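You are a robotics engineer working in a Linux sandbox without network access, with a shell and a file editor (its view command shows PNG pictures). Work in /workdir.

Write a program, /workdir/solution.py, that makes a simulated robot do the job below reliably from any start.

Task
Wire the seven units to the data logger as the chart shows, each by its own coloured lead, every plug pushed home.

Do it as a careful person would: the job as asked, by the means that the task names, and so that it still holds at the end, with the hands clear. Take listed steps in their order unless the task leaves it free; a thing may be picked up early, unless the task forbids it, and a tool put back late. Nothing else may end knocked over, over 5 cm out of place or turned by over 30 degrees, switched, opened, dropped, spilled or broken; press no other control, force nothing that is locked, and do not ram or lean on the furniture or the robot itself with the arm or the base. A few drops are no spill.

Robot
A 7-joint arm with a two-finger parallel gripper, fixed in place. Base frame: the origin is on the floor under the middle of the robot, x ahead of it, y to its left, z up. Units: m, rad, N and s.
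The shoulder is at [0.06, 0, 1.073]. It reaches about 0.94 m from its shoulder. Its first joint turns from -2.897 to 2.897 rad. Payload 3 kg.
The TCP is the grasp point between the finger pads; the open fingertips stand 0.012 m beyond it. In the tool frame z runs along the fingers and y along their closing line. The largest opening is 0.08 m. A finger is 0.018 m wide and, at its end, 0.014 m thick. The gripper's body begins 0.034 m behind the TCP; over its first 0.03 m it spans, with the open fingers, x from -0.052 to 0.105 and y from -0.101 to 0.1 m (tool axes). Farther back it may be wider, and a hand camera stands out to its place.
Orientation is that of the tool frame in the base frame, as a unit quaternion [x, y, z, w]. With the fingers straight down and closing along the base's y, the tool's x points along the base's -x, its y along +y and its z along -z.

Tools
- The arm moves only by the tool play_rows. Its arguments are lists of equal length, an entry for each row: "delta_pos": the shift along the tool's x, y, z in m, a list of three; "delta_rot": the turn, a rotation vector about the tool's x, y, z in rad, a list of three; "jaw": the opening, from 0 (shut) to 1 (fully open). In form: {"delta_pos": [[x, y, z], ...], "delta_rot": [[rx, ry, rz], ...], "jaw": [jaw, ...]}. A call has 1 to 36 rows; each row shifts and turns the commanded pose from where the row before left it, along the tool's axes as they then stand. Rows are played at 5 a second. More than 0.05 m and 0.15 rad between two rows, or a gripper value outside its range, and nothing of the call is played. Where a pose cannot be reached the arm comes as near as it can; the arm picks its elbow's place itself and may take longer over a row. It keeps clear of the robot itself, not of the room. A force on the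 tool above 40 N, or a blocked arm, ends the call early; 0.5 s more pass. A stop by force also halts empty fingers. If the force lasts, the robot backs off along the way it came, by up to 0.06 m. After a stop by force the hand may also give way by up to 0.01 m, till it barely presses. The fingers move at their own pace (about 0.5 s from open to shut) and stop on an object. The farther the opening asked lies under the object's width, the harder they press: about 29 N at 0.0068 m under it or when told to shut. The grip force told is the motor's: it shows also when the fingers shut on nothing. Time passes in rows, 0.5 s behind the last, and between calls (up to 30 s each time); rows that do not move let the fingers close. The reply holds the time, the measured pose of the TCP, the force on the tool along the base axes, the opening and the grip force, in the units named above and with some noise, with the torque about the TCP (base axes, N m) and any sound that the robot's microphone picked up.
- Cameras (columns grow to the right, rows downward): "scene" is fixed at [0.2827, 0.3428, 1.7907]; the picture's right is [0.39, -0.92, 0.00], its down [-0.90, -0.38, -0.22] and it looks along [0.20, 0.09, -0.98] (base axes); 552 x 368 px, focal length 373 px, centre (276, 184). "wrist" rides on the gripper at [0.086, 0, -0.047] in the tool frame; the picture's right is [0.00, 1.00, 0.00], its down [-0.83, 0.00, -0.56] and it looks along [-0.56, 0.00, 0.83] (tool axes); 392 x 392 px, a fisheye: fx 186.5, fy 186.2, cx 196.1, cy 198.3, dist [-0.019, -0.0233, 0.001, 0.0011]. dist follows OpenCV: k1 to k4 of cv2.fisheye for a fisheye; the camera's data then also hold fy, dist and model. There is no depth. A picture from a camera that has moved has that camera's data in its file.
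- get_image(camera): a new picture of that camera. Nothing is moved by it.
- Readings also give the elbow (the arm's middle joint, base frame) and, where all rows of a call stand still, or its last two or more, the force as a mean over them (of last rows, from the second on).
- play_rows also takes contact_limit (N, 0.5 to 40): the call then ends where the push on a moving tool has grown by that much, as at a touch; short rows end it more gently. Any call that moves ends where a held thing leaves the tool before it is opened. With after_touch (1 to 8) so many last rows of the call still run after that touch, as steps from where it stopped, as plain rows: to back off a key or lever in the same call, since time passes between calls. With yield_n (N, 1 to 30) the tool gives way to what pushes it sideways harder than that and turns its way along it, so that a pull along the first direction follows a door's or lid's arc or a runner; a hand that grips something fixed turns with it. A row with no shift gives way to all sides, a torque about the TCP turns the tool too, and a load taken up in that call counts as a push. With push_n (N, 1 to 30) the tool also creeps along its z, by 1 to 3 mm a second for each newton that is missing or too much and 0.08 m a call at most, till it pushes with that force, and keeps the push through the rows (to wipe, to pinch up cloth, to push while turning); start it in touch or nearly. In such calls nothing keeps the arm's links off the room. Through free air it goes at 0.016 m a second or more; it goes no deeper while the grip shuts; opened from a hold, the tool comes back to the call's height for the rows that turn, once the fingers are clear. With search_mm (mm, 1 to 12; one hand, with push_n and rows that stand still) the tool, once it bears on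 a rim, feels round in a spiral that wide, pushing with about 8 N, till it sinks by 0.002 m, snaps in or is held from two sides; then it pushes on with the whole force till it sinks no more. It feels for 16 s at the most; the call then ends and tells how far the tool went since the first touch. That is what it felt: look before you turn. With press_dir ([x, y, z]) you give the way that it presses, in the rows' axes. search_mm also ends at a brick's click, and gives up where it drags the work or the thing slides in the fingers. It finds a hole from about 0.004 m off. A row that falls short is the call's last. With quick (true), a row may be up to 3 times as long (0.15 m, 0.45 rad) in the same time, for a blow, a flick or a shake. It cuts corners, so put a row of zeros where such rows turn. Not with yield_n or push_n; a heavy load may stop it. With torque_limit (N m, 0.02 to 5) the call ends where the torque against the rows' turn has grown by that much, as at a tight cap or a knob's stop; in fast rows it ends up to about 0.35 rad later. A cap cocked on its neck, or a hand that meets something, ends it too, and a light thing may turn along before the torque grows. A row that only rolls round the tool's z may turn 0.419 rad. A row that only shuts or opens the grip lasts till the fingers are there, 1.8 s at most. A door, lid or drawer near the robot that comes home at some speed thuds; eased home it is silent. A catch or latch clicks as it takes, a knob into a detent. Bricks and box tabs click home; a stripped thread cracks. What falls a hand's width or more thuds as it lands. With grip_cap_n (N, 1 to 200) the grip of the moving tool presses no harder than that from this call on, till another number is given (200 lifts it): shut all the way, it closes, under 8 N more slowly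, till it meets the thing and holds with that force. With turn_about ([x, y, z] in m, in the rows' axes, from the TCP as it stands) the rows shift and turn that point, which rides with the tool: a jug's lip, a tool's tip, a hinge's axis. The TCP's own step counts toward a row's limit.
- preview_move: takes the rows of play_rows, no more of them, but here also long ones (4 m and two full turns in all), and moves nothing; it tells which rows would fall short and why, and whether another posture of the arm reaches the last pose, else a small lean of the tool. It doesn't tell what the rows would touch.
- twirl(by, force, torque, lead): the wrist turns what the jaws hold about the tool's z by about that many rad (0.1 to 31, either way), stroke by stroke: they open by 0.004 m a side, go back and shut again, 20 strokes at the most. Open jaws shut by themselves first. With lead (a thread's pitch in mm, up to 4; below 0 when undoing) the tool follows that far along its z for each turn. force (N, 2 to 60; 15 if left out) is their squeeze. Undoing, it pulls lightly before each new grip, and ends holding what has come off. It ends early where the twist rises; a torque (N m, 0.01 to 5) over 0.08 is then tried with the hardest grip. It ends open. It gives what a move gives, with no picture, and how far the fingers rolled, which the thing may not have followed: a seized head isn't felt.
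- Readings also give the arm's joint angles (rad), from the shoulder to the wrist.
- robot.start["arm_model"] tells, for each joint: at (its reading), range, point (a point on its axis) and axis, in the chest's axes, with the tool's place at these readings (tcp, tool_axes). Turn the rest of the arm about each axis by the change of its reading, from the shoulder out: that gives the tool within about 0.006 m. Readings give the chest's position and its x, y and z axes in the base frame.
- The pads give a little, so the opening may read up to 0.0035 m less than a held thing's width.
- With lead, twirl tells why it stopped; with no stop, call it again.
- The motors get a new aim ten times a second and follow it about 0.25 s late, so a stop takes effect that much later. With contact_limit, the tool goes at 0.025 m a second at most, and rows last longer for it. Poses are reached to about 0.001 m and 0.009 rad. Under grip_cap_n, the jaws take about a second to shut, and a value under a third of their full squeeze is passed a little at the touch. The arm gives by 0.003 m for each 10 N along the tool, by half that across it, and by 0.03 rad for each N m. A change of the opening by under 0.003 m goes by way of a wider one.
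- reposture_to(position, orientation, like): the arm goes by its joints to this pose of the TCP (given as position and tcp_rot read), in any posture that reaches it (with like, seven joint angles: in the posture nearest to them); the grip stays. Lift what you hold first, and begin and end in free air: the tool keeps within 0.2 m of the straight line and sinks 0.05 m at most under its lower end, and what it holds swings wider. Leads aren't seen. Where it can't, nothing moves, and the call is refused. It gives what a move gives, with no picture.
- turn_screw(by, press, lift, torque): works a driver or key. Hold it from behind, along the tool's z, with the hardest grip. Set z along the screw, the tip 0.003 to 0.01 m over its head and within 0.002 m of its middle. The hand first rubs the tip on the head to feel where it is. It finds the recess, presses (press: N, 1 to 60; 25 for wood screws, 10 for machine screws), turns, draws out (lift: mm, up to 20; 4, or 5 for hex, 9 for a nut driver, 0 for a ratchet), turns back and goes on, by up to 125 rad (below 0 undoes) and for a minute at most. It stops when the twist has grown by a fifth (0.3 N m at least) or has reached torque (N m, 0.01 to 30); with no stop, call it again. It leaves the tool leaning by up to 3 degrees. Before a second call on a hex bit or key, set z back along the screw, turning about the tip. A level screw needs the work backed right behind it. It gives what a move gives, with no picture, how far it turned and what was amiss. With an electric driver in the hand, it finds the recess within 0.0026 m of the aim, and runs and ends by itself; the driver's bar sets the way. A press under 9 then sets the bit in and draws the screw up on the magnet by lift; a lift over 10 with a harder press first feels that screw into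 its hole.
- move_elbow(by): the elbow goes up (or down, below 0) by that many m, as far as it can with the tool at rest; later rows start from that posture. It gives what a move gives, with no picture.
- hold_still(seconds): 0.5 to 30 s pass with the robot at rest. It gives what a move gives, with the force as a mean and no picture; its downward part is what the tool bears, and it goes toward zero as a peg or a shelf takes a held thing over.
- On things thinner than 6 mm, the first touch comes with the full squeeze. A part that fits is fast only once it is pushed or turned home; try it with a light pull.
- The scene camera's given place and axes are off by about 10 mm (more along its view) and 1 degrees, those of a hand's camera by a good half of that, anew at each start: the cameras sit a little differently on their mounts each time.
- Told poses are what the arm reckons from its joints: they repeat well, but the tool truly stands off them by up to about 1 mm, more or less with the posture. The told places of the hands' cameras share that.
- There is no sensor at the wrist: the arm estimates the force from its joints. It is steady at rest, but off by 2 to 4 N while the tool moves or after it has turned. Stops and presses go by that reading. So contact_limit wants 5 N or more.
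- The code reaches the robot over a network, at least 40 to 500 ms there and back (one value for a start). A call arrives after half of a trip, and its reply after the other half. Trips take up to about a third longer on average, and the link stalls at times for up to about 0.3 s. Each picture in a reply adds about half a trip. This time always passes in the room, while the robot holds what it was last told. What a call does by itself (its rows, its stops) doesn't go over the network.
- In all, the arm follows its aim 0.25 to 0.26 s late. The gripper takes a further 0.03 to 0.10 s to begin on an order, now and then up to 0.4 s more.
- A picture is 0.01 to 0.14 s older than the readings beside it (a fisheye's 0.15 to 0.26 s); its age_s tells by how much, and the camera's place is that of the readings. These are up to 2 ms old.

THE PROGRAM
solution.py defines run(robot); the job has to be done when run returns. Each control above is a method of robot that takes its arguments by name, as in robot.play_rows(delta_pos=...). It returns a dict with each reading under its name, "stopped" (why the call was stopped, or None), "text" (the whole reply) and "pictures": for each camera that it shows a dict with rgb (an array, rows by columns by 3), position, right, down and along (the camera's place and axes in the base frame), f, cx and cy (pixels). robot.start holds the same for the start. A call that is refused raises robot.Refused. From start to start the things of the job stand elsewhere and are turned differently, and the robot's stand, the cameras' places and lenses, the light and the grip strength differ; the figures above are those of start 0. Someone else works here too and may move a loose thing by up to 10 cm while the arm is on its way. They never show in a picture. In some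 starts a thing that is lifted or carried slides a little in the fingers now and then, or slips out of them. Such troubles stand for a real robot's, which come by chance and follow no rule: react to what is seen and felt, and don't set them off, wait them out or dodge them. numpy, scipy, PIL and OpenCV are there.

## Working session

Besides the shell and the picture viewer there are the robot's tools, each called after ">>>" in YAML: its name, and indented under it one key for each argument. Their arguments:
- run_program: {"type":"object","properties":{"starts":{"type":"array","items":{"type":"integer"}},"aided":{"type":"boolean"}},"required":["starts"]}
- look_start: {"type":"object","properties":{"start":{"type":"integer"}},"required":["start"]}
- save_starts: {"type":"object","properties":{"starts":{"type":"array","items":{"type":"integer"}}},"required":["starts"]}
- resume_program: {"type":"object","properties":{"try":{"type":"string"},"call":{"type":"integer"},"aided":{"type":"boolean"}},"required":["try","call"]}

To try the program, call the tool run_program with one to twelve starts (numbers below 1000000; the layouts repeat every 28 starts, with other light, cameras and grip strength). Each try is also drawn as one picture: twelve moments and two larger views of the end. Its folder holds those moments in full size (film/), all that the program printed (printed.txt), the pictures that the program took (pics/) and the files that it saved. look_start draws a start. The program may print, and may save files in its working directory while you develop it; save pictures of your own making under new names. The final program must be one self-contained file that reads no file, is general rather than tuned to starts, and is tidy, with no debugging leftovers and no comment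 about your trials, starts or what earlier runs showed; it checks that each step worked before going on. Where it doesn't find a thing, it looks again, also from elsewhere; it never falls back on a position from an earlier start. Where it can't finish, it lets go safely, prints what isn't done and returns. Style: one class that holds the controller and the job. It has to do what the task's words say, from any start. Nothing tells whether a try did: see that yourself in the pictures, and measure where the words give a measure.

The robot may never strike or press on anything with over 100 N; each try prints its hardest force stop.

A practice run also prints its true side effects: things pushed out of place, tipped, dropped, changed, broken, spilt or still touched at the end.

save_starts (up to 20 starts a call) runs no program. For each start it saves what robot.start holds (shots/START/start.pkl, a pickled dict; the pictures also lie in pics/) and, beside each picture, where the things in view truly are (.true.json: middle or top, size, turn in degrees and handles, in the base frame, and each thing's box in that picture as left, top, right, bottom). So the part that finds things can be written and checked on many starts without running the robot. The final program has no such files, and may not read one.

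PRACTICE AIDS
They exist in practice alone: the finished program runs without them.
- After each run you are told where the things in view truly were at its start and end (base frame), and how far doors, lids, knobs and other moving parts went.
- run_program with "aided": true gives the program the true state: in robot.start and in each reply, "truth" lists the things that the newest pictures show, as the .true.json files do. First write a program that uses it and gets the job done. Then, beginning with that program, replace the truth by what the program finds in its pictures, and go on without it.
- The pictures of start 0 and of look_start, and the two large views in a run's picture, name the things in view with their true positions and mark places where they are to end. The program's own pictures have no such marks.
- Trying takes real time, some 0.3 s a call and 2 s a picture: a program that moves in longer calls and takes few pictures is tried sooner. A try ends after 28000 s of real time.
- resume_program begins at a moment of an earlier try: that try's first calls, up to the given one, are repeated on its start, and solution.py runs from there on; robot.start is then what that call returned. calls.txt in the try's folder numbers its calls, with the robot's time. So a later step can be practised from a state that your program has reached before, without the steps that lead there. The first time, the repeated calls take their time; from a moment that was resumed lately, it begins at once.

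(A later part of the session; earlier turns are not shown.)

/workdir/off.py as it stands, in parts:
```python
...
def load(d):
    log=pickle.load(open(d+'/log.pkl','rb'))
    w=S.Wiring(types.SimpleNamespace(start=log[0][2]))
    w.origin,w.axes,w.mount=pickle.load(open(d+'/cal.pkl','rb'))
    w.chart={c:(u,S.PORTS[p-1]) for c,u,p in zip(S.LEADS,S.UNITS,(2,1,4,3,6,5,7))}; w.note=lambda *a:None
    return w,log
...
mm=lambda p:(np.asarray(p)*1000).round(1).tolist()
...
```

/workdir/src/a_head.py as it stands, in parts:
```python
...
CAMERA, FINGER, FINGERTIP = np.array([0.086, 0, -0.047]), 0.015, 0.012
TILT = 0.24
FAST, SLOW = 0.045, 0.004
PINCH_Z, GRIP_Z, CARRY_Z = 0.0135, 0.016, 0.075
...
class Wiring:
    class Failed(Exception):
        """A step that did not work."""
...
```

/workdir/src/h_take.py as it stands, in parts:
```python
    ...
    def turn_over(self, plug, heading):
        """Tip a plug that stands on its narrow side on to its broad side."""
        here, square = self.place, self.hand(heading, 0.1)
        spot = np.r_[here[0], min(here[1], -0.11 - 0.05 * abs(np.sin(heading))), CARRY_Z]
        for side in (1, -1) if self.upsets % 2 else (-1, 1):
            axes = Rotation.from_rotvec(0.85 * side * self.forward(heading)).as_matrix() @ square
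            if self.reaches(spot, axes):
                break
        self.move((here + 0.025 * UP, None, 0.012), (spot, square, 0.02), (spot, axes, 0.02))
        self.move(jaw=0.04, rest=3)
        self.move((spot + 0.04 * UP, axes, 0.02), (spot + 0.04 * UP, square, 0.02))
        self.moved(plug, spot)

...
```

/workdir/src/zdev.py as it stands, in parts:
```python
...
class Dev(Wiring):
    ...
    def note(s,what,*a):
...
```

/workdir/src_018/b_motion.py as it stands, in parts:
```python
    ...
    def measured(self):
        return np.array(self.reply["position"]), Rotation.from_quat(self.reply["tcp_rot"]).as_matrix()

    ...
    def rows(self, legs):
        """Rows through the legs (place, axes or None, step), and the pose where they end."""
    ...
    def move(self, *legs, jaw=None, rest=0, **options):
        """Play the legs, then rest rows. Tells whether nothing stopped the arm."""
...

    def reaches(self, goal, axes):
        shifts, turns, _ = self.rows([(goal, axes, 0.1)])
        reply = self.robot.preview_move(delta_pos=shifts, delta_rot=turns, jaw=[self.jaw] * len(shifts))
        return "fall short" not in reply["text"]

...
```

```bash
cd /workdir && cat src/i_insert.py src/j_job.py src/zdev.py src/x2.py src/x5.py t40.py brief.sh; ls runs | tail -20
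```

```text
    # ---------------------------------------------------------------- plugging in

    @staticmethod
    def seated(socket, colour):
        return Plug(colour, np.array([socket.x, -BODY / 2, SOCKET_Z]), np.eye(3), 1)

    def seated_ends(self, colour):
        return [self.seated(socket, colour) for socket in self.chart[colour] if socket in self.filled]

    def stance(self, socket):
        """The hand's tilt, and the roll of a round plug, with which the arm reaches a socket."""
        stances = [(TILT, 0), (0.34, 0)] + [(0.34, roll) for roll in (-0.12, -0.22, -0.32) if socket.kind.round]
        for tilt, roll in stances:
            axes = Rotation.from_rotvec(roll * AHEAD).as_matrix() @ self.hand(0, tilt)
            if self.reaches([socket.x, -0.002, SOCKET_Z + 0.01], axes):
                break
        return tilt, roll

    @staticmethod
    def carrying(held, centre, roll):
        """The tool's pose that puts the held plug at a place, pointing at the faces."""
        axes = Rotation.from_rotvec(roll * AHEAD).as_matrix() @ held.axes.T
        return centre - axes @ held.centre, axes

    def carry(self, held, socket, roll):
        """Bring the held plug close before a socket."""
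        here = self.place
        home, axes = self.carrying(held, self.seated(socket, held.colour).centre, roll)
        goal = home - (socket.kind.tip + 0.007) * AHEAD
        self.move((np.r_[here[:2], 0.04], None, 0.015), (np.r_[here[0], min(here[1], -0.07), CARRY_Z], None, 0.025),
                  (np.r_[goal[0], -0.07, CARRY_Z], axes, 0.03), (np.r_[goal[:2], CARRY_Z], None, 0.02),
                  (goal, None, 0.012), rest=2)
        if self.reply["stopped"] or not self.holds(socket.kind.width):
            raise self.Failed(f"the {held.colour} plug slipped or caught on its way")

    def push(self, depth, limit):
        """Push straight ahead, up to a depth or a force."""
        self.move((np.r_[self.place[0], depth, self.place[2]], None, 0.001), contact_limit=limit)

    def regrip(self, socket, depth, tilt, roll):
        """Grip a plug that stands in a socket, its middle at this depth, anew and square."""
        turn = Rotation.from_rotvec(roll * AHEAD).as_matrix()
        place = np.array([socket.x, depth, SOCKET_Z]) + turn @ [0, -0.003, 0.009]
        self.move(jaw=socket.kind.width + 0.009, rest=2)
        self.move((place, turn @ self.hand(0, tilt), SLOW), contact_limit=8)
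        self.move(jaw=0, rest=1)
        if not self.holds(socket.kind.width):
            raise self.Failed(f"the fingers found no plug in {socket.name}")

    def insert(self, held, socket, tilt, roll):
        """Put the held plug into the socket before it and push it home."""
        self.note("in hand", self.look(), held, socket)
        home, axes = self.carrying(held, self.seated(socket, held.colour).centre, roll)
        tip, heard = socket.kind.tip, len(self.sounds)

        def snapped():
            return "snap" in self.sounds[heard:]

        self.move((home - (tip + 0.003) * AHEAD, axes, 0.004))
        self.push(home[1] + 0.003, 10)
        self.note("entry", home, snapped())
        if not snapped() and self.measured_place()[1] < home[1] - tip + 0.0035:
            self.move((home - (tip + 0.001) * AHEAD, axes, 0.004))
            self.move(rest=2, push_n=15, search_mm=4, press_dir=(AHEAD @ self.turn).tolist())
            self.aim = self.measured()
            self.note("search", home, snapped())
            astray = np.linalg.norm((self.place - home)[::2]) > 0.006
            if not snapped() and (astray or self.place[1] < home[1] - tip + 0.003):
                self.move((np.r_[self.place[0], home[1] - tip - 0.012, self.place[2]], None, SLOW))
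                raise self.Failed(f"the {held.colour} plug did not find the mouth of {socket.name}")
        if not snapped():
            self.move((self.place - 0.001 * AHEAD, None, 0.002))
            self.push(home[1] + 0.008, 24)
            self.note("press", home, snapped())
        if not snapped():
            self.move((self.place - 0.001 * AHEAD, None, 0.002))
            self.regrip(socket, min(self.place[1] - home[1], 0) - BODY / 2, tilt, roll)
            self.push(self.place[1] + 0.015, 28)
            self.note("regrip", home, snapped())
        if not snapped():
            self.move((self.place - 0.025 * AHEAD, None, 0.003))
            raise self.Failed(f"the {held.colour} plug did not go home in {socket.name}")
        self.move((self.place - 0.0005 * AHEAD, None, 0.002))
        self.let_go()
        self.filled[socket] = held.colour

    def press_home(self, socket, depth):
        """Push home a plug that stands out of its socket, its middle at this depth."""
        tilt, roll = self.stance(socket)
        turn = Rotation.from_rotvec(roll * AHEAD).as_matrix()
        above = np.array([socket.x, depth, SOCKET_Z]) + turn @ [0, -0.008, 0.032]
        self.travel(above, turn @ self.hand(0, tilt), jaw=socket.kind.width + 0.009)
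        self.regrip(socket, depth, tilt, roll)
        self.push(self.place[1] - depth - BODY / 2 + 0.006, 24)
        self.note("regrip", np.array([socket.x, -0.017, 0.049]), "snap" in self.sounds)
        self.move((self.place - 0.0005 * AHEAD, None, 0.002))
        self.let_go()

    def put_down(self):
        """Lay down whatever the fingers hold, back from the faces, and rise clear."""
        if self.jaw == 0 and self.reply["width"] > 0.002 and self.place[2] > 0.028:
            here = self.place
            things = [plug.centre for plug in self.lying] + [[socket.x, -0.1, 0] for socket in self.filled]
            spots = self.grid(np.clip(here[0] + np.arange(-0.06, 0.065, 0.01), -0.5, 0.32), min(here[1], -0.11), 0.0)
            spot = max(spots, key=lambda spot: min([np.linalg.norm(spot - thing) for thing in things] + [0.06])
                       - 0.2 * abs(spot[0] - here[0]))
            self.move((np.r_[here[:2], CARRY_Z], None, 0.015), (spot + CARRY_Z * UP, self.hand(), 0.02),
                      (spot + 0.035 * UP, None, 0.012))
            self.move((spot + (GRIP_Z + 0.004) * UP, None, SLOW), contact_limit=6)
        self.let_go()

    # ---------------------------------------------------------------- the job

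    def open_ends(self, colour):
        return sorted((socket for socket in self.chart[colour] if socket not in self.filled), key=lambda end: end.x)

    def course(self, colour):
        """Points along the V in which a lead will come to lie."""
        left, right = sorted(socket.x for socket in self.chart[colour])
        depth = 0.045 + np.sqrt(0.22 ** 2 - min(right - left, 0.4) ** 2 / 4)
        corners = np.array([[left, 0], [left, -0.048], [(left + right) / 2, -depth], [right, -0.048], [right, 0]])
        return np.vstack([np.linspace(a, b, 30) for a, b in zip(corners, corners[1:])])

    def plan_order(self, scene):
        """The order of the leads in which each is least hindered by those before it and those after it."""
        harm = dict.fromkeys(permutations(LEADS, 2), 0.0)
        for plug in scene.plugs:
            beside = self.footprint(plug, 0.014, 0.02, 0.018)
            cable = self.stroke([plug.centre] + [place for place, _ in self.trace(scene, plug)], 1)
            for other, cover in scene.cover.items():
                if other != plug.colour:
                    harm[plug.colour, other] += min((cover * beside).sum() / 300, 0.6) + (cover * cable).sum() / 10
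                    gap = np.linalg.norm(self.course(other) - plug.centre[:2], axis=1).min()
                    harm[other, plug.colour] += np.interp(gap, (0.015, 0.035, 0.07), (1, 0.3, 0))
        order = min(permutations(LEADS), key=lambda order: sum(harm[pair] for pair in combinations(order, 2)))
        self.note("order", order, {pair: harm[pair] for pair in combinations(order, 2) if harm[pair] > 0.2})
        return order

    def socket_for(self, plug, twins):
        """The open socket that suits a plug best, and what it costs to cross its twin or to shut that in."""
        def bother(socket):
            other = [end for end in self.chart[plug.colour] if end != socket][0]
            return sum(3 * ((twin.centre[0] - plug.centre[0]) * (other.x - socket.x) < 0)
                       + 6 * (abs(twin.centre[0] - socket.x) < 0.04 and twin.centre[1] > -0.075) for twin in twins)

        socket = min(self.open_ends(plug.colour), key=lambda socket: bother(socket) - abs(socket.x - plug.centre[0]))
        return socket, bother(socket)

    def choices(self, scene, plug, path, twins=()):
        """The ways to go on with a free plug, each with its cost: to plug it in, or to draw it out first."""
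        socket, bother = self.socket_for(plug, twins)
        areas = self.clutter(scene, plug, path)
        grip = self.plan_grip(plug, areas) if plug.match else None
        draw = self.plan_draw(plug, path, areas) if not grip or grip.cost + bother + len(self.missed) > 2.5 else None
        self.note("plan", scene, plug, grip, draw and draw[0], socket)
        merit = 10 * abs(socket.x - plug.centre[0]) * (not bother) - 10 * max(0.8 - plug.match, 0)
        if grip:
            yield grip.cost + bother + len(self.missed) - merit, partial(self.plug_in, scene, plug, path, grip, socket)
        if draw:
            yield draw[0].cost + 2 + 1.5 * len(self.laid) - merit, partial(self.draw_out, scene, plug, *draw)

    def plug_in(self, scene, plug, path, grip, socket):
        tilt, roll = self.stance(socket)
        held = self.take(scene, plug, path, grip, tilt)
        self.moved(plug)
        self.carry(held, socket, roll)
        self.insert(held, socket, tilt, roll)
        self.laid, self.missed, self.upsets = [], [], 0

    def advance(self, colour):
        """One attempt to put a free plug of the lead into one of its open sockets, or to free a plug for that."""
        view, choices = self.seek(colour), []
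        if view:
            scene = self.survey(view)
            plugs = [self.refit(scene, plug, *scene.views) for plug in scene.plugs if plug.colour == colour]
            self.note("refit", scene, *plugs)
            for plug in plugs:
                path, twins = self.own_cable(scene, plug), [twin for twin in plugs if twin is not plug]
                if plug.match > 0.45 and plug.centre[2] < 0.017:
                    choices += self.choices(scene, plug, path, twins)
                elif plug.match > 0.3 and len(path) > 10:
                    choices += self.choices(scene, plug._replace(match=0), path)
        if not choices:
            scene = self.survey_table()
            for plug, path in self.loose_ends(scene, colour):
                choices += self.choices(scene, plug, path)
        if not choices:
            raise self.Failed(f"no hold was found on the {colour} lead")
        min(choices, key=lambda choice: choice[0])[1]()

    def sight_plugs(self, sockets):
        """Each of these sockets with its plug as it is seen."""
        seen = {}
        for x in SEAT_STATIONS:
            near = [socket for socket in sockets if min(SEAT_STATIONS, key=lambda at: abs(at - socket.x)) == x]
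            view = self.hover([x, -0.06, 0.18], 0.1) if near else None
            for socket in near:
                home = self.seated(socket, self.filled[socket])
                face = self.grid(socket.x + np.linspace(-0.04, 0.04, 5), 0.0, [0, SOCKET_Z, HOUSING_Z])
                view.ignored = self.shape(view, [face]) * (1 - self.outline(view, [home]))
                seen[socket] = self.fit_plug([view], self.fit_plug([view], home, IN_SOCKET), COCKED)
                self.note("seat", view, socket, seen[socket])
        return seen

    def inspect(self):
        """Look at the plugs in their sockets: push home those that stand out, strike off those that are gone."""
        self.sounds, doubtful = [], list(self.filled)
        for _ in range(3):
            seen, doubtful = self.sight_plugs(doubtful), []
            for socket, plug in seen.items():
                try:
                    if plug.match < 0.3:
                        raise self.Failed(f"the {plug.colour} plug has come out of {socket.name}")
                    if plug.centre[1] < -BODY / 2 - 0.0025 or abs(self.heading(plug.axes)) > 0.1:
                        self.press_home(socket, plug.centre[1])
                        doubtful.append(socket)
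                except self.Failed as why:
                    print(why)
                    self.put_down()
                    del self.filled[socket]
                    self.lying.append(plug._replace(centre=self.seated(socket, plug.colour).centre - 0.06 * AHEAD))

    def wire(self, order):
        """Plug in lead after lead; one that keeps failing waits until the others have had their turn."""
        tries, last, inspected = Counter(), None, False
        while True:
            waiting = [colour for colour in order if self.open_ends(colour) and tries[colour] < TRIES]
            if inspected and not waiting and "pop" not in self.sounds:
                return
            inspected = not waiting or "pop" in self.sounds
            if inspected:
                self.inspect()
                continue
            colour = min(waiting, key=lambda colour: tries[colour] // 8)
            if colour != last:
                self.laid, self.missed, last = [], [], colour
            tries[colour] += 1
            try:
                self.advance(colour)
            except self.Failed as why:
                print(why)
                self.put_down()

    def work(self):
        try:
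            self.find_devices()
            self.read_chart()
            scene = self.survey_table()
            self.feel_table(scene)
            self.note("found")
            self.wire(self.plan_order(scene))
        except (self.Failed, self.robot.Refused) as why:
            print(why)
            self.put_down()
        self.move((np.r_[self.place[:2], max(self.place[2], 0.2)], None, FAST), jaw=0.08, rest=1)
        if not self.chart:
            print("Not done: no unit is wired.")
        for colour in self.chart:
            for socket in self.open_ends(colour):
                print(f"Not done: the {colour} lead is not plugged into {socket.name}.")


import pickle, time, traceback, copy
np.set_printoptions(suppress=True, linewidth=200)
mm=lambda p: (np.asarray(p)*1000).round(1).tolist()
class Rec:
    def __init__(s, robot):
        s.r = robot; s.start = robot.start; s.Refused = robot.Refused; s.log = [('start', {}, robot.start)]; s.notes=[]
    def __getattr__(s, name):
        def call(**kw):
            r = getattr(s.r, name)(**kw); s.log.append((name, kw, r))
            if r.get('stopped') and name == 'play_rows' and 'contact_limit' not in kw: print(f'   [{len(s.log)-1}] t={r["time_s"]} stop:', r['stopped'][:80], r['wrist_force'])
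            if name=='play_rows' and ('heard: pop' in r['text'] or 'thud' in r['text']): print(f'   [{len(s.log)-1}] HEARD',[l for l in r['text'].splitlines() if l.startswith('heard')])
            return r
        return call
    def save(s): pickle.dump(s.log, open('log.pkl', 'wb')); pickle.dump(s.notes, open('notes.pkl', 'wb'))
class Dev(Wiring):
    def look(s,camera='wrist'):
        v=super().look(camera); v.n=len(s.robot.log)-1; v.pose=(s.place,s.turn); return v
    def true(s,colour):
        out=[]
        for t in s.reply.get('truth',[]):
            if t['name']==colour+' plug':
                y=np.radians(t['yaw']+90);h=np.array([np.cos(y),np.sin(y),0])@s.axes
                out.append((mm((np.array(t['centre'])-s.origin)@s.axes),round(np.degrees(np.arctan2(-h[0],h[1]))),t.get('tilt')))
        return out
    def note(s,what,*a):
        n=len(s.robot.log)-1; F=(np.array(s.reply['wrist_force'])@s.axes).round(1).tolist(); t=f'[{n}] t={s.reply["time_s"]:.0f}'
        plain=lambda x: (x.n if hasattr(x,'n') else [v.n for v in x.views]) if isinstance(x,SimpleNamespace) else tuple(plain(y) for y in x) if isinstance(x,tuple) else x
        s.robot.notes.append((what,n,[plain(x) for x in a],(s.place,s.turn),[(k.name,c) for k,c in s.filled.items()]))
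        G=lambda g,p: None if g is None else f"c{g.cost:.1f} h{np.degrees(g.heading):.0f} d{np.linalg.norm((g.place-p.centre)[:2])*1000:.0f}"+' sh'*bool(g.shallow)+f' RUN{g.run*1000:.0f}'*bool(g.run)+f' AS{g.aside*1000:.0f}'*bool(g.aside)+f' fl{g.floor*1000:.0f}'*bool(g.floor>0.001)
        H=lambda h,p: None if h is None else f'{h.cost:.1f} b{h.back*1000:.0f} ('+G(h.grip,p)+')'
        if what=='touch': print('     touch',mm(a[0]),mm(a[1]),F,s.origin[2].round(4),s.reply['position'][2])
        if what=='found':
            pickle.dump((s.origin,s.axes,s.mount),open('cal.pkl','wb')); print('frame',s.origin.round(4),'mount',mm(s.mount))
        if what=='order': print('order',a[0],{k:round(float(v),1) for k,v in a[1].items()})
        if what=='plan':
            v,p,g,h,k=a; print(t,f'{p.colour}->{k.name} at',mm(p.centre[:2]),round(np.degrees(s.heading(p.axes))),'m%.2f'%p.match,'grip',G(g,p),'hold',H(h,p))
        if what=='refit':
            for q in a[1:]:
                if q.match<0.6 or q.centre[2]>0.011: print('   REFIT',q.colour,mm(q.centre),'m%.2f'%q.match)
        if what=='draw':
            v,p,h,goal=a; print('   DRAW',t,p.colour,mm(p.centre[:2]),H(h,p),'to',mm(goal[:2]))
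        if what=='near':
            v,p,q=a; print('     near',mm((q.centre-p.centre)@p.axes),'pitch %.0f'%np.degrees(np.arcsin(q.axes[2,1])),'m%.2f'%q.match)
        if what=='rolled': print('   ROLLED',t,a[0],s.reply['width'])
        if what=='unkink': print('   UNKINK',t,mm(a[0].place),'c%.1f'%a[0].cost)
        if what=='freed':
            up=[x for c in LEADS if s.open_ends(c) for x in s.true(c) if x[0][2]>15 and x[0][1]<-20]
            if up: print('   HOOKED?',t,up)
        if what=='in hand':
            v,h,k=a; c=s.place+s.turn@h.centre
            print('     hand',k.name,'tilt %.0f'%np.degrees(np.arcsin(s.turn[1,2])),'w',s.reply['width'],[(np.round(np.array(x[0])-c*1000,1).tolist(),x[2]) for x in s.true(h.colour) if np.linalg.norm(np.array(x[0])-c*1000)<20])
        if what in('entry','search','press','regrip'):
            print('    ',what,mm(s.measured_place()-a[0]),'snap' if a[1] else '',F)
        if what=='seat':
            v,k,q=a; print('     seat',k.name,mm(q.centre-[k.x,-BODY/2,SOCKET_Z]),'m%.2f'%q.match)
def run(robot):
    import contextlib, sys
    rec=Rec(robot); w=Dev(rec)
    with open('dev.txt','w',buffering=1) as f, contextlib.redirect_stdout(f):
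        try: w.work()
        except Exception: traceback.print_exc(file=sys.stdout)
        finally: rec.save()
    L=open('dev.txt').read().splitlines()
    print('FILLED',len(w.filled),'draws',sum('DRAW' in l for l in L),'pops',sum('HEARD' in l for l in L),'notes',sum(l[:1] not in ' [' for l in L)-2,'Traceback'*any('Traceback' in l for l in L))
def run(robot):
    rec=Rec(robot); w=Dev(rec)
    try:
        w.find_devices(); w.read_chart(); w.note('found')
        w.look_down(*STATIONS[0]); w.look_down(*STATIONS[1])
    except Exception: traceback.print_exc()
    finally: rec.save()
from off import *
import glob,os
for p in sorted(glob.glob('runs/*/notes.pkl')):
    if int(p[5:8]) not in (*range(11,19),30,31): continue
    d=os.path.dirname(p)
    try: w,log=load(d)
    except Exception as e: continue
    Q=[(i,l[2]['joint angles']) for i,l in enumerate(log) if l[0]=='play_rows']
    q=np.array([a for i,a in Q]); 
    print(d[5:],w.origin[:2].round(2),'q5 %.2f..%.2f'%(q[:,4].min(),q[:,4].max()),'q6min %.2f'%q[:,5].min(),'q3 %.2f..%.2f'%(q[:,2].min(),q[:,2].max()),'q7 %.2f..%.2f'%(q[:,6].min(),q[:,6].max()),'n|q5|>1.4:',[i for i,a in Q if abs(a[4])>1.4][:12])
    for i,l in enumerate(log):
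        if l[0]=='play_rows':
            for x in l[2]['text'].splitlines():
                if 'out of reach' in x: print('      ',i,mm((np.array(l[2]['position'])-w.origin)@w.axes),l[2]['joint angles'],x[48:150])
#!/bin/bash
# brief.sh RUN : only the unusual lines
f=runs/$1/dev.txt; [ -f $f ] || f=runs/$1/printed.txt
grep -v "^     seat \|^     near\|^     entry\|^     hand\|press .*snap\|grip c0\.[0-9]\|it sank and bears" $f | cut -c1-170 | awk '{k=$0; if (k!=p) print; p=k}'
030_start16
030_start18
030_start19
030_start20
030_start21
030_start22
031_start23
031_start24
031_start25
031_start26
031_start27
031_start50
031_start56
031_start58
031_start59
031_start64
031_start66
031_start68
032_start38
032_start66
```

```bash
cd /workdir && sed -n 100,135p src/h_take.py; cat off.py; python3 - <<'E'
from off import *
for d in ['runs/032_start66','runs/032_start38']:
    w,log=load(d)
    print(d,w.origin,np.degrees(np.arctan2(w.axes[1,0],w.axes[0,0])))
    for i,l in enumerate(log):
        if l[0] in('play_rows','start'):
            p=(np.array(l[2]['position'])-w.origin)@w.axes
            R=w.axes.T@Rotation.from_quat(l[2]['tcp_rot']).as_matrix()
            print(i,mm(p),'tilt %.2f'%np.arcsin(R[1,2]),l[2]['joint angles'],l[2].get('stopped'))
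E
```

```text
                                                 (-0.025, kind.mouth[0] - 0.001, 2))]
        for place, heading, size, back, extra in places:
            floor, holds = max(place[2] - 0.008, 0), []
            for skew, reverse in product(np.linspace(-0.75, 0.75, 7), (0, 1)):
                facing = (heading + np.pi * (1 + reverse)) % (2 * np.pi) - np.pi
                if self.hand_fits(place, facing + skew, floor) and place[1] > TABLE_FRONT and place[0] < TABLE_END:
                    high = areas(place, facing + skew, (-0.025, 0.025), (-0.01, 0.013), floor + HEADROOM)[:3].any()
                    for aside in [0] + ASIDE * bool(high):
                        if self.hand_fits(place + aside * self.level(facing + skew)[:, 0], facing + skew, floor):
                            grip = self.rate_grip(areas, place, facing, size, skew, 0.0035, 0, aside, floor)
                            holds.append(Hold(grip.cost + extra + reverse, grip, back, heading))
            yield from sorted(holds, key=lambda hold: hold.cost)[:1]

    def slack_left(self, plug, hold, place):
        """How much cable there is to spare between the lead's plugged-in end and a hold brought to a place."""
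        return min([0.4 - max(hold.back, 0.2 * (plug.match == 0)) - np.hypot(place[0] - twin.centre[0], place[1])
                    for twin in self.seated_ends(plug.colour)], default=1)

    def unrest(self, plug, spot):
        """What it costs to bring a plug to a spot: far off, hardly off at all, or where it was laid before."""
        away = np.linalg.norm((spot - plug.centre)[:2])
        return 12 * away + 60 * max(0.04 - away, 0) + sum(30 * max(0.06 - np.linalg.norm(spot - before), 0) for before in self.laid)

    def plan_lift(self, plug, hold, areas):
        """The cost of lifting a plug to a place with room for the fingers, and that place."""
        def cost(spot):
            place = spot - hold.back * AHEAD
            retreat = (hold.grip.place - place) @ self.forward(hold.pointing)
            return (areas(spot, 0, (-0.033, 0.033), (-0.025, 0.03)) @ [1 / 150, 1 / 50, 1 / 60, 1 / 30, 1 / 30]
                    + areas(place, 0, (-0.022, 0.022), (-0.012, 0.012)) @ [0, 1 / 100, 1 / 100, 1 / 30, 1 / 30]
                    + 100 * max(-self.slack_left(plug, hold, place), retreat - 0.06, 0) + self.unrest(plug, spot))

        behind = areas(hold.grip.place, hold.pointing, (-0.018, 0.018), (-0.035, -0.009), hold.grip.floor)
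        spots = self.grid(np.clip(plug.centre[0] + np.arange(-0.11, 0.115, 0.01), -0.5, 0.32),
                          np.arange(-0.2, -0.075, 0.01), 0.0)
        spot = min(spots.reshape(-1, 3), key=cost)
from geo import *
import solution as S, types, sys, time
def load(d):
    log=pickle.load(open(d+'/log.pkl','rb'))
    w=S.Wiring(types.SimpleNamespace(start=log[0][2]))
    w.origin,w.axes,w.mount=pickle.load(open(d+'/cal.pkl','rb'))
    w.chart={c:(u,S.PORTS[p-1]) for c,u,p in zip(S.LEADS,S.UNITS,(2,1,4,3,6,5,7))}; w.note=lambda *a:None
    return w,log
def hdg(axes): return np.degrees(np.arctan2(-axes[0,1],axes[1,1]))
def draw(w,v,plugs,sc=3,img=None):
    im=cv2.resize(np.clip(v.rgb[...,::-1] if img is None else img,0,255).astype(np.uint8),None,fx=sc,fy=sc,interpolation=cv2.INTER_CUBIC)
    for p in plugs:
        for part in w.plug_parts(p.colour)[1:3]:
            c=(w.project(v,p.centre+part@p.axes.T)+0.5)*sc-0.5
            cv2.polylines(im,[(cv2.convexHull(c.astype(np.float32))*16).astype(np.int32)],True,(255,255,0),1,cv2.LINE_AA,4)
    return im
COL={'red':(0,0,255),'green':(0,200,0),'yellow':(0,255,255),'blue':(255,80,0),'white':(255,255,255),'purple':(200,0,160),'orange':(0,128,255)}
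def maskimg(w,v): return sum(m[...,None]*np.array(COL[c],np.float32) for c,m in w.lead_masks(v).items())
mm=lambda p:(np.asarray(p)*1000).round(1).tolist()
def notes(d): return pickle.load(open(d+'/notes.pkl','rb'))
def P(t): return S.Plug(*t)
def truth(w,r,colour,near):
    best=None
    for t in r.get('truth',[]):
        if t['name']==colour+' plug':
            c=(np.array(t['centre'])-w.origin)@w.axes
            if np.linalg.norm(c-near)<0.02: best=(c,t)
    return best
runs/032_start66 [ 0.67920667 -0.14578432  0.74009331] -89.91797594750227Traceback (most recent call last):
  File "<stdin>", line 8, in <module>
NameError: name 'Rotation' is not defined
```

```bash
cd /workdir && cat > t41.py <<'E'
from off import *
from scipy.spatial.transform import Rotation
for d in sys.argv[1:]:
    w,log=load('runs/'+d)
    print(d,w.origin,np.degrees(np.arctan2(w.axes[1,0],w.axes[0,0])))
    for i,l in enumerate(log[:60]):
        if l[0] in('play_rows','start','reposture_to'):
            p=(np.array(l[2]['position'])-w.origin)@w.axes
            R=w.axes.T@Rotation.from_quat(l[2]['tcp_rot']).as_matrix()
            print(i,l[0][:3],mm(p),'tilt %.2f'%np.arcsin(R[1,2]),l[2]['joint angles'],l[2].get('stopped'))
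E
python3 t41.py 032_start66 032_start38; python3 - <<'E'
import pickle
s=pickle.load(open('/workdir/runs/032_start66/log.pkl','rb'))[0][2]
print(s['arm_model'])
E
python3 t40.py | grep -v '^   ' 
```

```text
032_start66 [ 0.67920667 -0.14578432  0.74009331] -89.91797594750227
0 sta [-229.7, -155.7, 287.8] tilt 0.00 [0.178, -0.178, 0.0, 2.391, 0.0, 0.925, 0.176] None
1 pla [24.8, -114.3, 259.9] tilt 0.14 [-0.044, -0.016, -0.291, 2.323, 0.07, 0.698, -0.38] None
3 pla [19.2, -94.8, 119.2] tilt 0.24 [-0.122, 0.314, -0.147, 2.363, 0.449, 0.255, -0.675] None
5 pla [7.2, -66.6, 102.2] tilt 0.24 [-0.4, 0.405, 0.126, 2.234, 0.531, 0.365, -1.379] None
7 pla [1.2, -59.8, 132.8] tilt 0.65 [-0.522, 0.414, 0.377, 2.112, 2.126, -0.012, -2.361] None
9 pla [1.4, -60.2, 97.7] tilt 0.25 [-0.284, 0.71, 0.155, 1.634, 2.716, -0.569, -2.386] None
11 pla [1.0, -61.7, 98.4] tilt 0.23 [-0.237, 0.709, 0.072, 1.614, 2.85, -0.574, -2.536] None
13 pla [74.0, -73.3, 97.5] tilt 0.26 [-0.517, 0.742, 0.22, 1.567, 2.866, -0.578, -2.937] None
15 pla [-300.3, -76.8, 98.6] tilt 0.26 [0.257, 0.689, 0.117, 1.656, 2.836, -0.579, -2.557] None
18 pla [-300.5, -77.4, 97.5] tilt 0.26 [0.258, 0.688, 0.115, 1.66, 2.834, -0.576, -2.553] None
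21 pla [31.4, 79.3, 297.6] tilt 0.90 [-0.897, 0.686, 0.906, 1.468, 2.447, -0.356, -2.962] None
24 pla [-40.7, 80.4, 298.0] tilt 0.90 [-0.648, 0.532, 0.691, 1.583, 2.428, -0.274, -2.726] None
27 pla [-0.5, 14.2, 278.6] tilt 0.80 [-0.974, 0.499, 0.935, 1.761, 2.443, -0.321, -2.827] None
35 pla [-119.7, -85.2, 216.3] tilt 0.38 [-0.414, 0.363, 0.45, 1.883, 2.868, -0.564, -2.957] None
43 pla [-118.2, -89.5, 213.9] tilt 0.37 [-0.415, 0.361, 0.45, 1.892, 2.864, -0.569, -2.955] None
032_start38 [ 0.67877009 -0.14818904  0.73980968] -90.0926301736437
0 sta [71.2, -267.3, 334.7] tilt -0.00 [-0.168, -0.436, -0.363, 2.482, -0.171, 1.077, -0.417] None
1 pla [-63.2, -153.6, 259.8] tilt 0.15 [0.009, -0.192, -0.195, 2.527, -0.023, 0.654, -0.169] None
3 pla [-3.0, -99.1, 119.9] tilt 0.25 [-0.089, 0.291, -0.141, 2.402, 0.431, 0.229, -0.627] None
5 pla [-5.3, -63.3, 97.8] tilt 0.25 [-0.401, 0.417, 0.152, 2.239, 0.529, 0.328, -1.356] None
7 pla [-0.4, -59.9, 127.8] tilt 0.65 [-1.21, 0.798, 1.148, 2.293, 1.066, -0.506, -1.621] None
9 pla [-0.8, -59.2, 101.3] tilt 0.25 [-0.281, 0.703, 0.147, 1.63, 2.738, -0.572, -2.41] None
11 pla [0.0, -61.1, 101.6] tilt 0.24 [-0.251, 0.702, 0.086, 1.62, 2.838, -0.572, -2.527] None
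13 pla [72.0, -72.4, 100.0] tilt 0.26 [-0.524, 0.735, 0.234, 1.576, 2.836, -0.572, -2.915] None
15 pla [-299.8, -80.9, 101.3] tilt 0.25 [0.244, 0.67, 0.117, 1.677, 2.864, -0.569, -2.594] None
18 pla [1.2, 63.1, 299.3] tilt 0.80 [-0.799, 0.632, 0.817, 1.456, 2.56, -0.463, -2.995] None
21 pla [31.5, 79.8, 298.6] tilt 0.90 [-0.88, 0.682, 0.869, 1.44, 2.534, -0.365, -3.04] None
24 pla [-39.2, 80.1, 299.2] tilt 0.90 [-0.656, 0.539, 0.684, 1.559, 2.512, -0.284, -2.815] None
32 pla [-139.5, -43.6, 231.0] tilt 0.44 [-0.283, 0.414, 0.356, 1.751, 2.876, -0.569, -2.936] None
40 pla [-135.4, -53.9, 223.8] tilt 0.42 [-0.291, 0.405, 0.358, 1.782, 2.873, -0.569, -2.93] None
{'at': [0.17802, -0.1775, 0.00052, 2.39093, -0.00017, 0.92537, 0.17628], 'range': [[-2.86234, 2.86234], [-1.72788, 1.72788], [-2.86234, 2.86234], [0.10472, 3.03687], [-2.86234, 2.86234], [-0.57596, 3.12414], [-3.64774, 2.07694]], 'point': [[0.06, 0.0, 0.0], [0.06, 0.0, 0.0], [0.0051, -0.0099, 0.311], [0.085, 0.0045, 0.3256], [0.4362, 0.0679, 0.1615], [0.4362, 0.0679, 0.1615], [0.5231, 0.0836, 0.0548]], 'axis': [[0.0, 0.0, 1.0], [-0.1771, 0.9842, 0.0], [-0.1737, -0.0313, 0.9843], [-0.1777, 0.9841, -0.0001], [0.7878, 0.1422, -0.5993], [-0.1778, 0.9841, -0.0003], [0.0029, 0.0002, -1.0]], 'slides': [False, False, False, False, False, False, False], 'tcp': [0.5234, 0.0836, -0.0452], 'tool_axes': [[-1.0, -0.0025, -0.0029], [-0.0025, 1.0, 0.0002], [0.0029, 0.0002, -1.0]]}
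011_start0 [0.66 0.45] q5 -0.23..0.48 q6min -0.16 q3 -0.52..0.46 q7 -1.31..0.93 n|q5|>1.4: []
011_start17 [0.69 0.41] q5 -0.78..0.74 q6min -0.12 q3 -0.45..0.73 q7 -1.36..1.36 n|q5|>1.4: []
011_start3 [0.66 0.23] q5 -0.08..1.45 q6min -0.21 q3 -0.74..1.03 q7 -1.95..0.45 n|q5|>1.4: [196, 197]
011_start8 [0.62 0.41] q5 -0.13..0.90 q6min -0.26 q3 -0.68..0.58 q7 -1.78..0.60 n|q5|>1.4: []
012_start1 [0.66 0.45] q5 -0.17..0.96 q6min -0.15 q3 -0.69..0.37 q7 -1.16..0.53 n|q5|>1.4: []
012_start17 [0.69 0.41] q5 -0.06..0.73 q6min -0.12 q3 -0.65..0.37 q7 -1.85..0.62 n|q5|>1.4: []
012_start2 [0.55 0.41] q5 0.02..1.26 q6min -0.40 q3 -0.84..0.63 q7 -1.70..0.38 n|q5|>1.4: []
012_start3 [0.65 0.23] q5 0.10..1.72 q6min -0.21 q3 -1.52..1.03 q7 -1.97..0.47 n|q5|>1.4: [115, 116, 122, 124, 125, 126, 127, 147, 148, 149, 150, 152]
012_start4 [0.62 0.34] q5 0.08..1.07 q6min -0.30 q3 -0.69..0.75 q7 -2.69..0.48 n|q5|>1.4: []
012_start5 [0.55 0.41] q5 -0.48..1.07 q6min -0.37 q3 -0.79..0.50 q7 -2.39..1.00 n|q5|>1.4: []
012_start6 [0.66 0.38] q5 -0.24..1.09 q6min -0.20 q3 -1.11..0.62 q7 -2.24..1.27 n|q5|>1.4: []
012_start7 [0.69 0.34] q5 -0.55..1.71 q6min -0.15 q3 -1.52..0.90 q7 -1.80..1.22 n|q5|>1.4: [383, 385, 386, 393, 400, 402, 403, 404, 405, 406, 407, 414]
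013_start7 [0.69 0.34] q5 0.73..1.61 q6min 0.40 q3 -1.10..-0.76 q7 -1.41..-0.28 n|q5|>1.4: [29, 32, 35, 38, 41, 44]
014_start1 [0.66 0.45] q5 0.06..0.46 q6min 0.01 q3 -0.21..0.20 q7 -0.63..0.32 n|q5|>1.4: []
015_start4 [0.62 0.34] q5 0.21..1.36 q6min 0.01 q3 -0.52..0.11 q7 -1.44..0.19 n|q5|>1.4: []
016_start11 [0.55 0.34] q5 -0.14..2.85 q6min -0.58 q3 -1.51..0.81 q7 -3.21..0.26 n|q5|>1.4: [7, 9, 11, 13, 15, 18, 21, 24, 66, 67, 68, 91]
016_start29 [0.66 0.45] q5 -0.13..0.96 q6min -0.15 q3 -0.66..0.35 q7 -1.62..1.25 n|q5|>1.4: []
016_start33 [0.55 0.41] q5 -0.33..1.41 q6min -0.36 q3 -0.81..0.52 q7 -1.42..1.97 n|q5|>1.4: [21]
016_start34 [0.66 0.38] q5 -0.57..0.73 q6min -0.41 q3 -1.01..0.65 q7 -2.20..1.10 n|q5|>1.4: []
016_start35 [0.69 0.34] q5 -0.17..1.03 q6min -0.15 q3 -0.57..0.62 q7 -1.85..0.49 n|q5|>1.4: []
016_start9 [0.65 0.31] q5 -0.66..1.32 q6min -0.25 q3 -0.72..0.89 q7 -1.69..1.11 n|q5|>1.4: []
017_start12 [0.69 0.41] q5 0.15..1.02 q6min -0.06 q3 -0.93..0.32 q7 -1.26..1.98 n|q5|>1.4: []
017_start13 [0.66 0.31] q5 0.06..2.86 q6min -0.58 q3 -1.19..0.80 q7 -3.44..1.02 n|q5|>1.4: [832, 833, 834, 835, 836, 843, 851, 859, 867, 871, 873, 874]
017_start62 [0.66 0.38] q5 -0.23..0.78 q6min -0.20 q3 -0.45..0.50 q7 -1.23..0.51 n|q5|>1.4: []
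018_start15 [0.69 0.34] q5 -0.64..0.77 q6min -0.16 q3 -0.37..0.56 q7 -1.35..1.42 n|q5|>1.4: []
018_start40 [0.69 0.41] q5 -0.48..1.81 q6min -0.09 q3 -1.41..0.37 q7 -2.53..0.94 n|q5|>1.4: [474, 475, 524, 525, 571, 572, 618, 619, 662, 663, 706, 707]
018_start41 [0.65 0.31] q5 0.04..1.76 q6min -0.17 q3 -0.94..0.33 q7 -1.98..0.64 n|q5|>1.4: [7, 21]
030_start16 [0.62 0.34] q5 0.04..2.04 q6min -0.04 q3 -1.03..0.41 q7 -2.29..1.05 n|q5|>1.4: [7, 21, 24, 91, 92]
030_start18 [ 0.73 -0.15] q5 -0.58..1.13 q6min -0.26 q3 -0.60..0.65 q7 -1.27..1.36 n|q5|>1.4: []
030_start19 [0.66 0.38] q5 0.08..1.17 q6min -0.22 q3 -0.74..0.66 q7 -1.64..1.22 n|q5|>1.4: []
030_start20 [0.62 0.41] q5 -0.37..0.80 q6min -0.26 q3 -0.62..0.67 q7 -1.51..1.26 n|q5|>1.4: []
030_start21 [0.66 0.38] q5 -0.37..1.12 q6min -0.23 q3 -0.67..0.63 q7 -1.34..0.96 n|q5|>1.4: []
030_start22 [0.62 0.34] q5 0.06..1.32 q6min -0.48 q3 -0.53..1.12 q7 -1.73..0.00 n|q5|>1.4: []
031_start23 [0.62 0.41] q5 0.06..1.07 q6min -0.26 q3 -0.74..0.48 q7 -1.19..1.02 n|q5|>1.4: []
031_start24 [0.51 0.38] q5 0.07..1.76 q6min -0.49 q3 -1.10..0.77 q7 -2.05..0.46 n|q5|>1.4: [21]
031_start25 [0.66 0.24] q5 0.09..1.97 q6min -0.09 q3 -1.06..0.37 q7 -2.47..0.80 n|q5|>1.4: [7, 21, 389, 390]
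031_start26 [0.62 0.34] q5 -0.01..2.00 q6min 0.02 q3 -0.92..0.24 q7 -2.19..0.38 n|q5|>1.4: [7, 21]
031_start27 [0.65 0.31] q5 -0.00..1.78 q6min -0.09 q3 -0.78..0.61 q7 -2.16..0.55 n|q5|>1.4: [7]
031_start50 [0.62 0.34] q5 -0.41..1.26 q6min -0.39 q3 -0.70..1.00 q7 -1.67..1.31 n|q5|>1.4: []
031_start56 [0.65 0.45] q5 -0.25..1.08 q6min -0.50 q3 -0.79..0.97 q7 -2.64..1.49 n|q5|>1.4: []
031_start58 [0.55 0.41] q5 0.05..1.52 q6min -0.44 q3 -0.94..0.79 q7 -1.68..0.48 n|q5|>1.4: [21]
031_start59 [0.65 0.24] q5 -0.00..1.71 q6min -0.11 q3 -0.79..0.30 q7 -2.10..0.51 n|q5|>1.4: [7, 21]
031_start68 [0.69 0.41] q5 -0.03..0.70 q6min -0.12 q3 -0.47..0.40 q7 -1.56..0.34 n|q5|>1.4: []
```

```bash
cd /workdir && python3 t40.py > /tmp/t40.txt; awk '/^030_start16/{p=1} p' /tmp/t40.txt | cut -c1-230 | head -70; grep -A12 "^017_start13" /tmp/t40.txt | cut -c1-230
```

```text
030_start16 [0.62 0.34] q5 0.04..2.04 q6min -0.04 q3 -1.03..0.41 q7 -2.29..1.05 n|q5|>1.4: [7, 21, 24, 91, 92]
030_start18 [ 0.73 -0.15] q5 -0.58..1.13 q6min -0.26 q3 -0.60..0.65 q7 -1.27..1.36 n|q5|>1.4: []
030_start19 [0.66 0.38] q5 0.08..1.17 q6min -0.22 q3 -0.74..0.66 q7 -1.64..1.22 n|q5|>1.4: []
030_start20 [0.62 0.41] q5 -0.37..0.80 q6min -0.26 q3 -0.62..0.67 q7 -1.51..1.26 n|q5|>1.4: []
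       264 [-94.9, -132.0, 37.0] [0.929, 0.541, -0.134, 2.211, 0.363, 0.337, -0.756] row 1 (row 1: the arm can't take that pose from this posture; short by 0.0 m and 0.052 rad)
030_start21 [0.66 0.38] q5 -0.37..1.12 q6min -0.23 q3 -0.67..0.63 q7 -1.34..0.96 n|q5|>1.4: []
030_start22 [0.62 0.34] q5 0.06..1.32 q6min -0.48 q3 -0.53..1.12 q7 -1.73..0.00 n|q5|>1.4: []
031_start23 [0.62 0.41] q5 0.06..1.07 q6min -0.26 q3 -0.74..0.48 q7 -1.19..1.02 n|q5|>1.4: []
031_start24 [0.51 0.38] q5 0.07..1.76 q6min -0.49 q3 -1.10..0.77 q7 -2.05..0.46 n|q5|>1.4: [21]
031_start25 [0.66 0.24] q5 0.09..1.97 q6min -0.09 q3 -1.06..0.37 q7 -2.47..0.80 n|q5|>1.4: [7, 21, 389, 390]
031_start26 [0.62 0.34] q5 -0.01..2.00 q6min 0.02 q3 -0.92..0.24 q7 -2.19..0.38 n|q5|>1.4: [7, 21]
031_start27 [0.65 0.31] q5 -0.00..1.78 q6min -0.09 q3 -0.78..0.61 q7 -2.16..0.55 n|q5|>1.4: [7]
031_start50 [0.62 0.34] q5 -0.41..1.26 q6min -0.39 q3 -0.70..1.00 q7 -1.67..1.31 n|q5|>1.4: []
031_start56 [0.65 0.45] q5 -0.25..1.08 q6min -0.50 q3 -0.79..0.97 q7 -2.64..1.49 n|q5|>1.4: []
031_start58 [0.55 0.41] q5 0.05..1.52 q6min -0.44 q3 -0.94..0.79 q7 -1.68..0.48 n|q5|>1.4: [21]
031_start59 [0.65 0.24] q5 -0.00..1.71 q6min -0.11 q3 -0.79..0.30 q7 -2.10..0.51 n|q5|>1.4: [7, 21]
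031_start68 [0.69 0.41] q5 -0.03..0.70 q6min -0.12 q3 -0.47..0.40 q7 -1.56..0.34 n|q5|>1.4: []
017_start13 [0.66 0.31] q5 0.06..2.86 q6min -0.58 q3 -1.19..0.80 q7 -3.44..1.02 n|q5|>1.4: [832, 833, 834, 835, 836, 843, 851, 859, 867, 871, 873, 874]
       843 [39.9, -184.8, 125.5] [-0.173, 0.578, 0.532, 1.861, 2.838, -0.565, -3.43] row 1 (row 1: joint 5, 6 at its end (1 is at the shoulder); short by 0.021 m and 0.122 rad)
       851 [39.1, -185.4, 124.5] [-0.173, 0.578, 0.532, 1.864, 2.838, -0.564, -3.43] row 1 (row 1: joint 5, 6 at its end (1 is at the shoulder); short by 0.002 m and 0.122 rad)
       859 [23.5, -246.0, 118.7] [-0.15, 0.476, 0.468, 2.033, 2.864, -0.562, -3.442] row 2 (row 2: joint 5, 6 at its end (1 is at the shoulder); short by 0.011 m and 0.035 rad)
       867 [-57.6, -336.8, 110.3] [0.007, 0.323, 0.414, 2.342, 2.852, -0.569, -3.274] row 4 (row 4: joint 5, 6 at its end (1 is at the shoulder); short by 0.023 m and 0.052 rad)
       871 [-6.1, -237.4, 107.8] [0.518, 0.476, -0.07, 2.033, 2.854, -0.571, -1.95] row 11 (row 11: joint 5, 6 at its end (1 is at the shoulder); short by 0.013 m and 0.122 rad)
017_start62 [0.66 0.38] q5 -0.23..0.78 q6min -0.20 q3 -0.45..0.50 q7 -1.23..0.51 n|q5|>1.4: []
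018_start15 [0.69 0.34] q5 -0.64..0.77 q6min -0.16 q3 -0.37..0.56 q7 -1.35..1.42 n|q5|>1.4: []
       566 [235.3, 8.0, 180.5] [0.173, 1.25, 0.131, 0.471, -0.072, 1.339, -0.565] row 2 (row 2: the arm is stretched; short by 0.02 m and 0.0 rad)
018_start40 [0.69 0.41] q5 -0.48..1.81 q6min -0.09 q3 -1.41..0.37 q7 -2.53..0.94 n|q5|>1.4: [474, 475, 524, 525, 571, 572, 618, 619, 662, 663, 706, 707]
018_start41 [0.65 0.31] q5 0.04..1.76 q6min -0.17 q3 -0.94..0.33 q7 -1.98..0.64 n|q5|>1.4: [7, 21]
030_start16 [0.62 0.34] q5 0.04..2.04 q6min -0.04 q3 -1.03..0.41 q7 -2.29..1.05 n|q5|>1.4: [7, 21, 24, 91, 92]
030_start18 [ 0.73 -0.15] q5 -0.58..1.13 q6min -0.26 q3 -0.60..0.65 q7 -1.27..1.36 n|q5|>1.4: []
```

```bash
cd /workdir && cat > t42.py <<'E'
import pickle,glob,re,collections
C=collections.Counter(); ex={}
for p in sorted(glob.glob('runs/03[012]*/log.pkl')+glob.glob('runs/017*/log.pkl')):
    try: log=pickle.load(open(p,'rb'))
    except Exception: continue
    for i,l in enumerate(log):
        if l[0]=='preview_move' and 'fall short' in l[2]['text']:
            t=l[2]['text']; k=re.sub(r'-?[\d.]+','#',t)
            k=tuple(sorted(set(re.findall(r"the arm is stretched|joint [#, ]+at its end|can't take that pose|nother posture[^.]*|[Nn]o posture[^.]*|lean",k))))
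            C[k]+=1; ex.setdefault(k,[]).append((p[5:16],i,t))
for k,n in C.most_common(): print(n,k,sorted({e[0] for e in ex[k]}),'\n    ',ex[k][0][1],ex[k][0][2][:700],'\n')
E
python3 t42.py
```

```text
53 ('the arm is stretched',) ['017_start12', '017_start13', '017_start62', '030_start16', '030_start18', '030_start19', '030_start21', '031_start23', '031_start25', '031_start27', '031_start56', '031_start68'] 
     62 would fall short: row 3 (row 3: the arm is stretched; short by 0.009 m and 0.017 rad; no clear posture reaches the last pose from here) 

50 ('joint #, # at its end', 'nother posture of the arm reaches the last pose)') ['017_start13', '032_start38', '032_start66'] 
     837 would fall short: row 1, 2, 3, 4 (row 1: joint 5, 6 at its end (1 is at the shoulder); short by 0.02 m and 0.122 rad; another posture of the arm reaches the last pose) 
```

```bash
cd /workdir && cp -r src src_032 && python3 - <<'E'
import re
p='src/b_motion.py'; s=open(p).read()
i=s.index('    def reaches(')
s=s[:i]+'''    def reaches(self, goal, axes, as_it_stands=False):
        """Whether the arm reaches a pose, in any posture or in the one that it has."""
        shifts, turns, _ = self.rows([(goal, axes, 0.1)])
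        text = self.robot.preview_move(delta_pos=shifts, delta_rot=turns, jaw=[self.jaw] * len(shifts))["text"]
        return "fall short" not in text or ("another posture" in text and not as_it_stands)

    def flipped(self):
        """Whether the wrist has turned over, as it may where it passes straight; it then cannot point down."""
        return abs(self.reply["joint angles"][4]) > FLIPPED

    def unflip(self):
        """Rise into free air and take the arm's first posture again."""
        here, first = self.place, self.robot.start
        self.move((np.r_[here[:2], max(here[2], 0.2)], None, FAST), (np.array([here[0], -0.17, 0.3]), None, FAST))
        self.reply = self.robot.reposture_to(position=first["position"], orientation=first["tcp_rot"],
                                             like=first["joint angles"])
        self.aim = self.measured()
        self.note("unflip")

    def travel(self, goal, axes, clear=0.11, **options):
        """Go to a pose by way of a height that clears the leads."""
        goal = np.asarray(goal, float)
        for _ in range(2):
            if self.flipped():
                self.unflip()
            here = self.place
            legs = [(np.r_[here[:2], clear], None, FAST)] if here[2] < clear - 0.005 else []
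            if goal[2] < clear - 0.005:
                legs.append((np.r_[goal[:2], clear], axes, FAST))
            if not self.move(*legs, (goal, axes, FAST), **options):
                raise self.Failed("the arm was stopped on its way")
            if not self.flipped():
                return
'''
open(p,'w').write(s)
p='src/a_head.py'; s=open(p).read()
s=s.replace("TILT = 0.24\n","TILT, FLIPPED = 0.24, 2.3\n")
open(p,'w').write(s)
p='src/h_take.py'; s=open(p).read()
s=s.replace("if self.reaches(spot, axes):","if self.reaches(spot, axes, as_it_stands=True):")
open(p,'w').write(s)
p='src/zdev.py'; s=open(p).read()
s=s.replace("        if what=='rolled':","        if what=='unflip': print('   UNFLIP',t,s.reply['joint angles'],s.reply['stopped'])\n        if what=='rolled':")
open(p,'w').write(s)
E
./mk.sh x5; grep -n "ROW_ENDS" solution.py
```

```text
38:SOCKET_Z, HOUSING_Z, ROW_ENDS = 0.040, 0.076, (-0.444, 0.369)
```

>>> run_program:
  starts: [66,38]
  aided: true

```text
start 66: the program ran to its end; ended at 56 s after 34 calls; force stops 0; side effects: none; picture: runs/033_start66/film.png
truly, at the start (base frame, m): red lead middle [0.457, 0.132, 0.743]; red plug middle [0.595, 0.134, 0.746], turned -99.0 degrees; red plug middle [0.587, 0.087, 0.746], turned -99.0 degrees; green lead middle [0.478, 0.286, 0.743]; green plug middle [0.603, 0.233, 0.746], turned -123.0 degrees; green plug middle [0.577, 0.193, 0.746], turned -123.0 degrees; yellow lead middle [0.513, -0.169, 0.743]; yellow plug middle [0.614, -0.076, 0.746], turned -57.0 degrees; yellow plug middle [0.64, -0.116, 0.746], turned -57.0 degrees; blue lead middle [0.439, -0.021, 0.743]; blue plug middle [0.562, 0.04, 0.747], turned -74.0 degrees; blue plug middle [0.575, -0.006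, 0.747], turned -74.0 degrees; white lead middle [0.442, -0.36, 0.745]; white plug middle [0.57, -0.32, 0.746], turned -63.0 degrees; white plug middle [0.549, -0.276, 0.746], turned -65.0 degrees; purple lead middle [0.488, -0.303, 0.744]
truly, at the end (base frame, m): red lead middle [0.457, 0.132, 0.743]; red plug middle [0.595, 0.134, 0.746], turned -99.0 degrees; red plug middle [0.587, 0.087, 0.746], turned -99.0 degrees; green lead middle [0.478, 0.286, 0.743]; green plug middle [0.603, 0.233, 0.746], turned -123.0 degrees; green plug middle [0.577, 0.193, 0.746], turned -123.0 degrees; yellow lead middle [0.513, -0.169, 0.743]; yellow plug middle [0.614, -0.076, 0.746], turned -57.0 degrees; yellow plug middle [0.64, -0.116, 0.746], turned -57.0 degrees; blue lead middle [0.439, -0.021, 0.743]; blue plug middle [0.562, 0.04, 0.747], turned -74.0 degrees; blue plug middle [0.575, -0.006, 0.747], turned -74.0 degrees; white lead middle [0.442, -0.36, 0.745]; white plug middle [0.57, -0.32, 0.746], turned -63.0 degrees; white plug middle [0.549, -0.276, 0.746], turned -65.0 degrees; purple lead middle [0.488, -0.303, 0.744]
   UNFLIP [11] t=25 [0.126, -0.178, 0.052, 2.391, 0.009, 0.923, 0.169] None
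frame [ 0.6797 -0.1475  0.7393] mount [5.6, 0.5, 8.7, -4.3, -2.3, 10.7]

start 38: the program ran to its end; ended at 63 s after 34 calls; force stops 0; side effects: none; picture: runs/033_start38/film.png
truly, at the start (base frame, m): red lead middle [0.457, 0.132, 0.743]; red plug middle [0.595, 0.134, 0.746], turned -99.0 degrees; red plug middle [0.587, 0.087, 0.746], turned -99.0 degrees; green lead middle [0.478, 0.286, 0.743]; green plug middle [0.603, 0.233, 0.746], turned -123.0 degrees; green plug middle [0.577, 0.193, 0.746], turned -123.0 degrees; yellow lead middle [0.512, -0.169, 0.743]; yellow plug middle [0.614, -0.076, 0.746], turned -57.0 degrees; yellow plug middle [0.64, -0.116, 0.746], turned -57.0 degrees; blue lead middle [0.439, -0.021, 0.743]; blue plug middle [0.562, 0.04, 0.747], turned -74.0 degrees; blue plug middle [0.575, -0.006, 0.747], turned -74.0 degrees; white lead middle [0.442, -0.361, 0.745]; white plug middle [0.57, -0.321, 0.746], turned -63.0 degrees; white plug middle [0.549, -0.277, 0.746], turned -66.0 degrees; purple lead middle [0.488, -0.303, 0.744]
truly, at the end (base frame, m): red lead middle [0.457, 0.132, 0.743]; red plug middle [0.595, 0.134, 0.746], turned -99.0 degrees; red plug middle [0.587, 0.087, 0.746], turned -99.0 degrees; green lead middle [0.478, 0.286, 0.743]; green plug middle [0.603, 0.233, 0.746], turned -123.0 degrees; green plug middle [0.577, 0.193, 0.746], turned -123.0 degrees; yellow lead middle [0.512, -0.169, 0.743]; yellow plug middle [0.614, -0.076, 0.746], turned -57.0 degrees; yellow plug middle [0.64, -0.116, 0.746], turned -57.0 degrees; blue lead middle [0.439, -0.021, 0.743]; blue plug middle [0.562, 0.04, 0.747], turned -74.0 degrees; blue plug middle [0.575, -0.006, 0.747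], turned -74.0 degrees; white lead middle [0.442, -0.361, 0.745]; white plug middle [0.57, -0.321, 0.746], turned -63.0 degrees; white plug middle [0.549, -0.277, 0.746], turned -66.0 degrees; purple lead middle [0.488, -0.303, 0.744]
   UNFLIP [11] t=27 [-0.175, -0.433, -0.356, 2.48, -0.166, 1.082, -0.424] None
frame [ 0.679  -0.1477  0.7408] mount [-4.8, 5.3, 0.3, -2.3, -2.7, 1.2]
```

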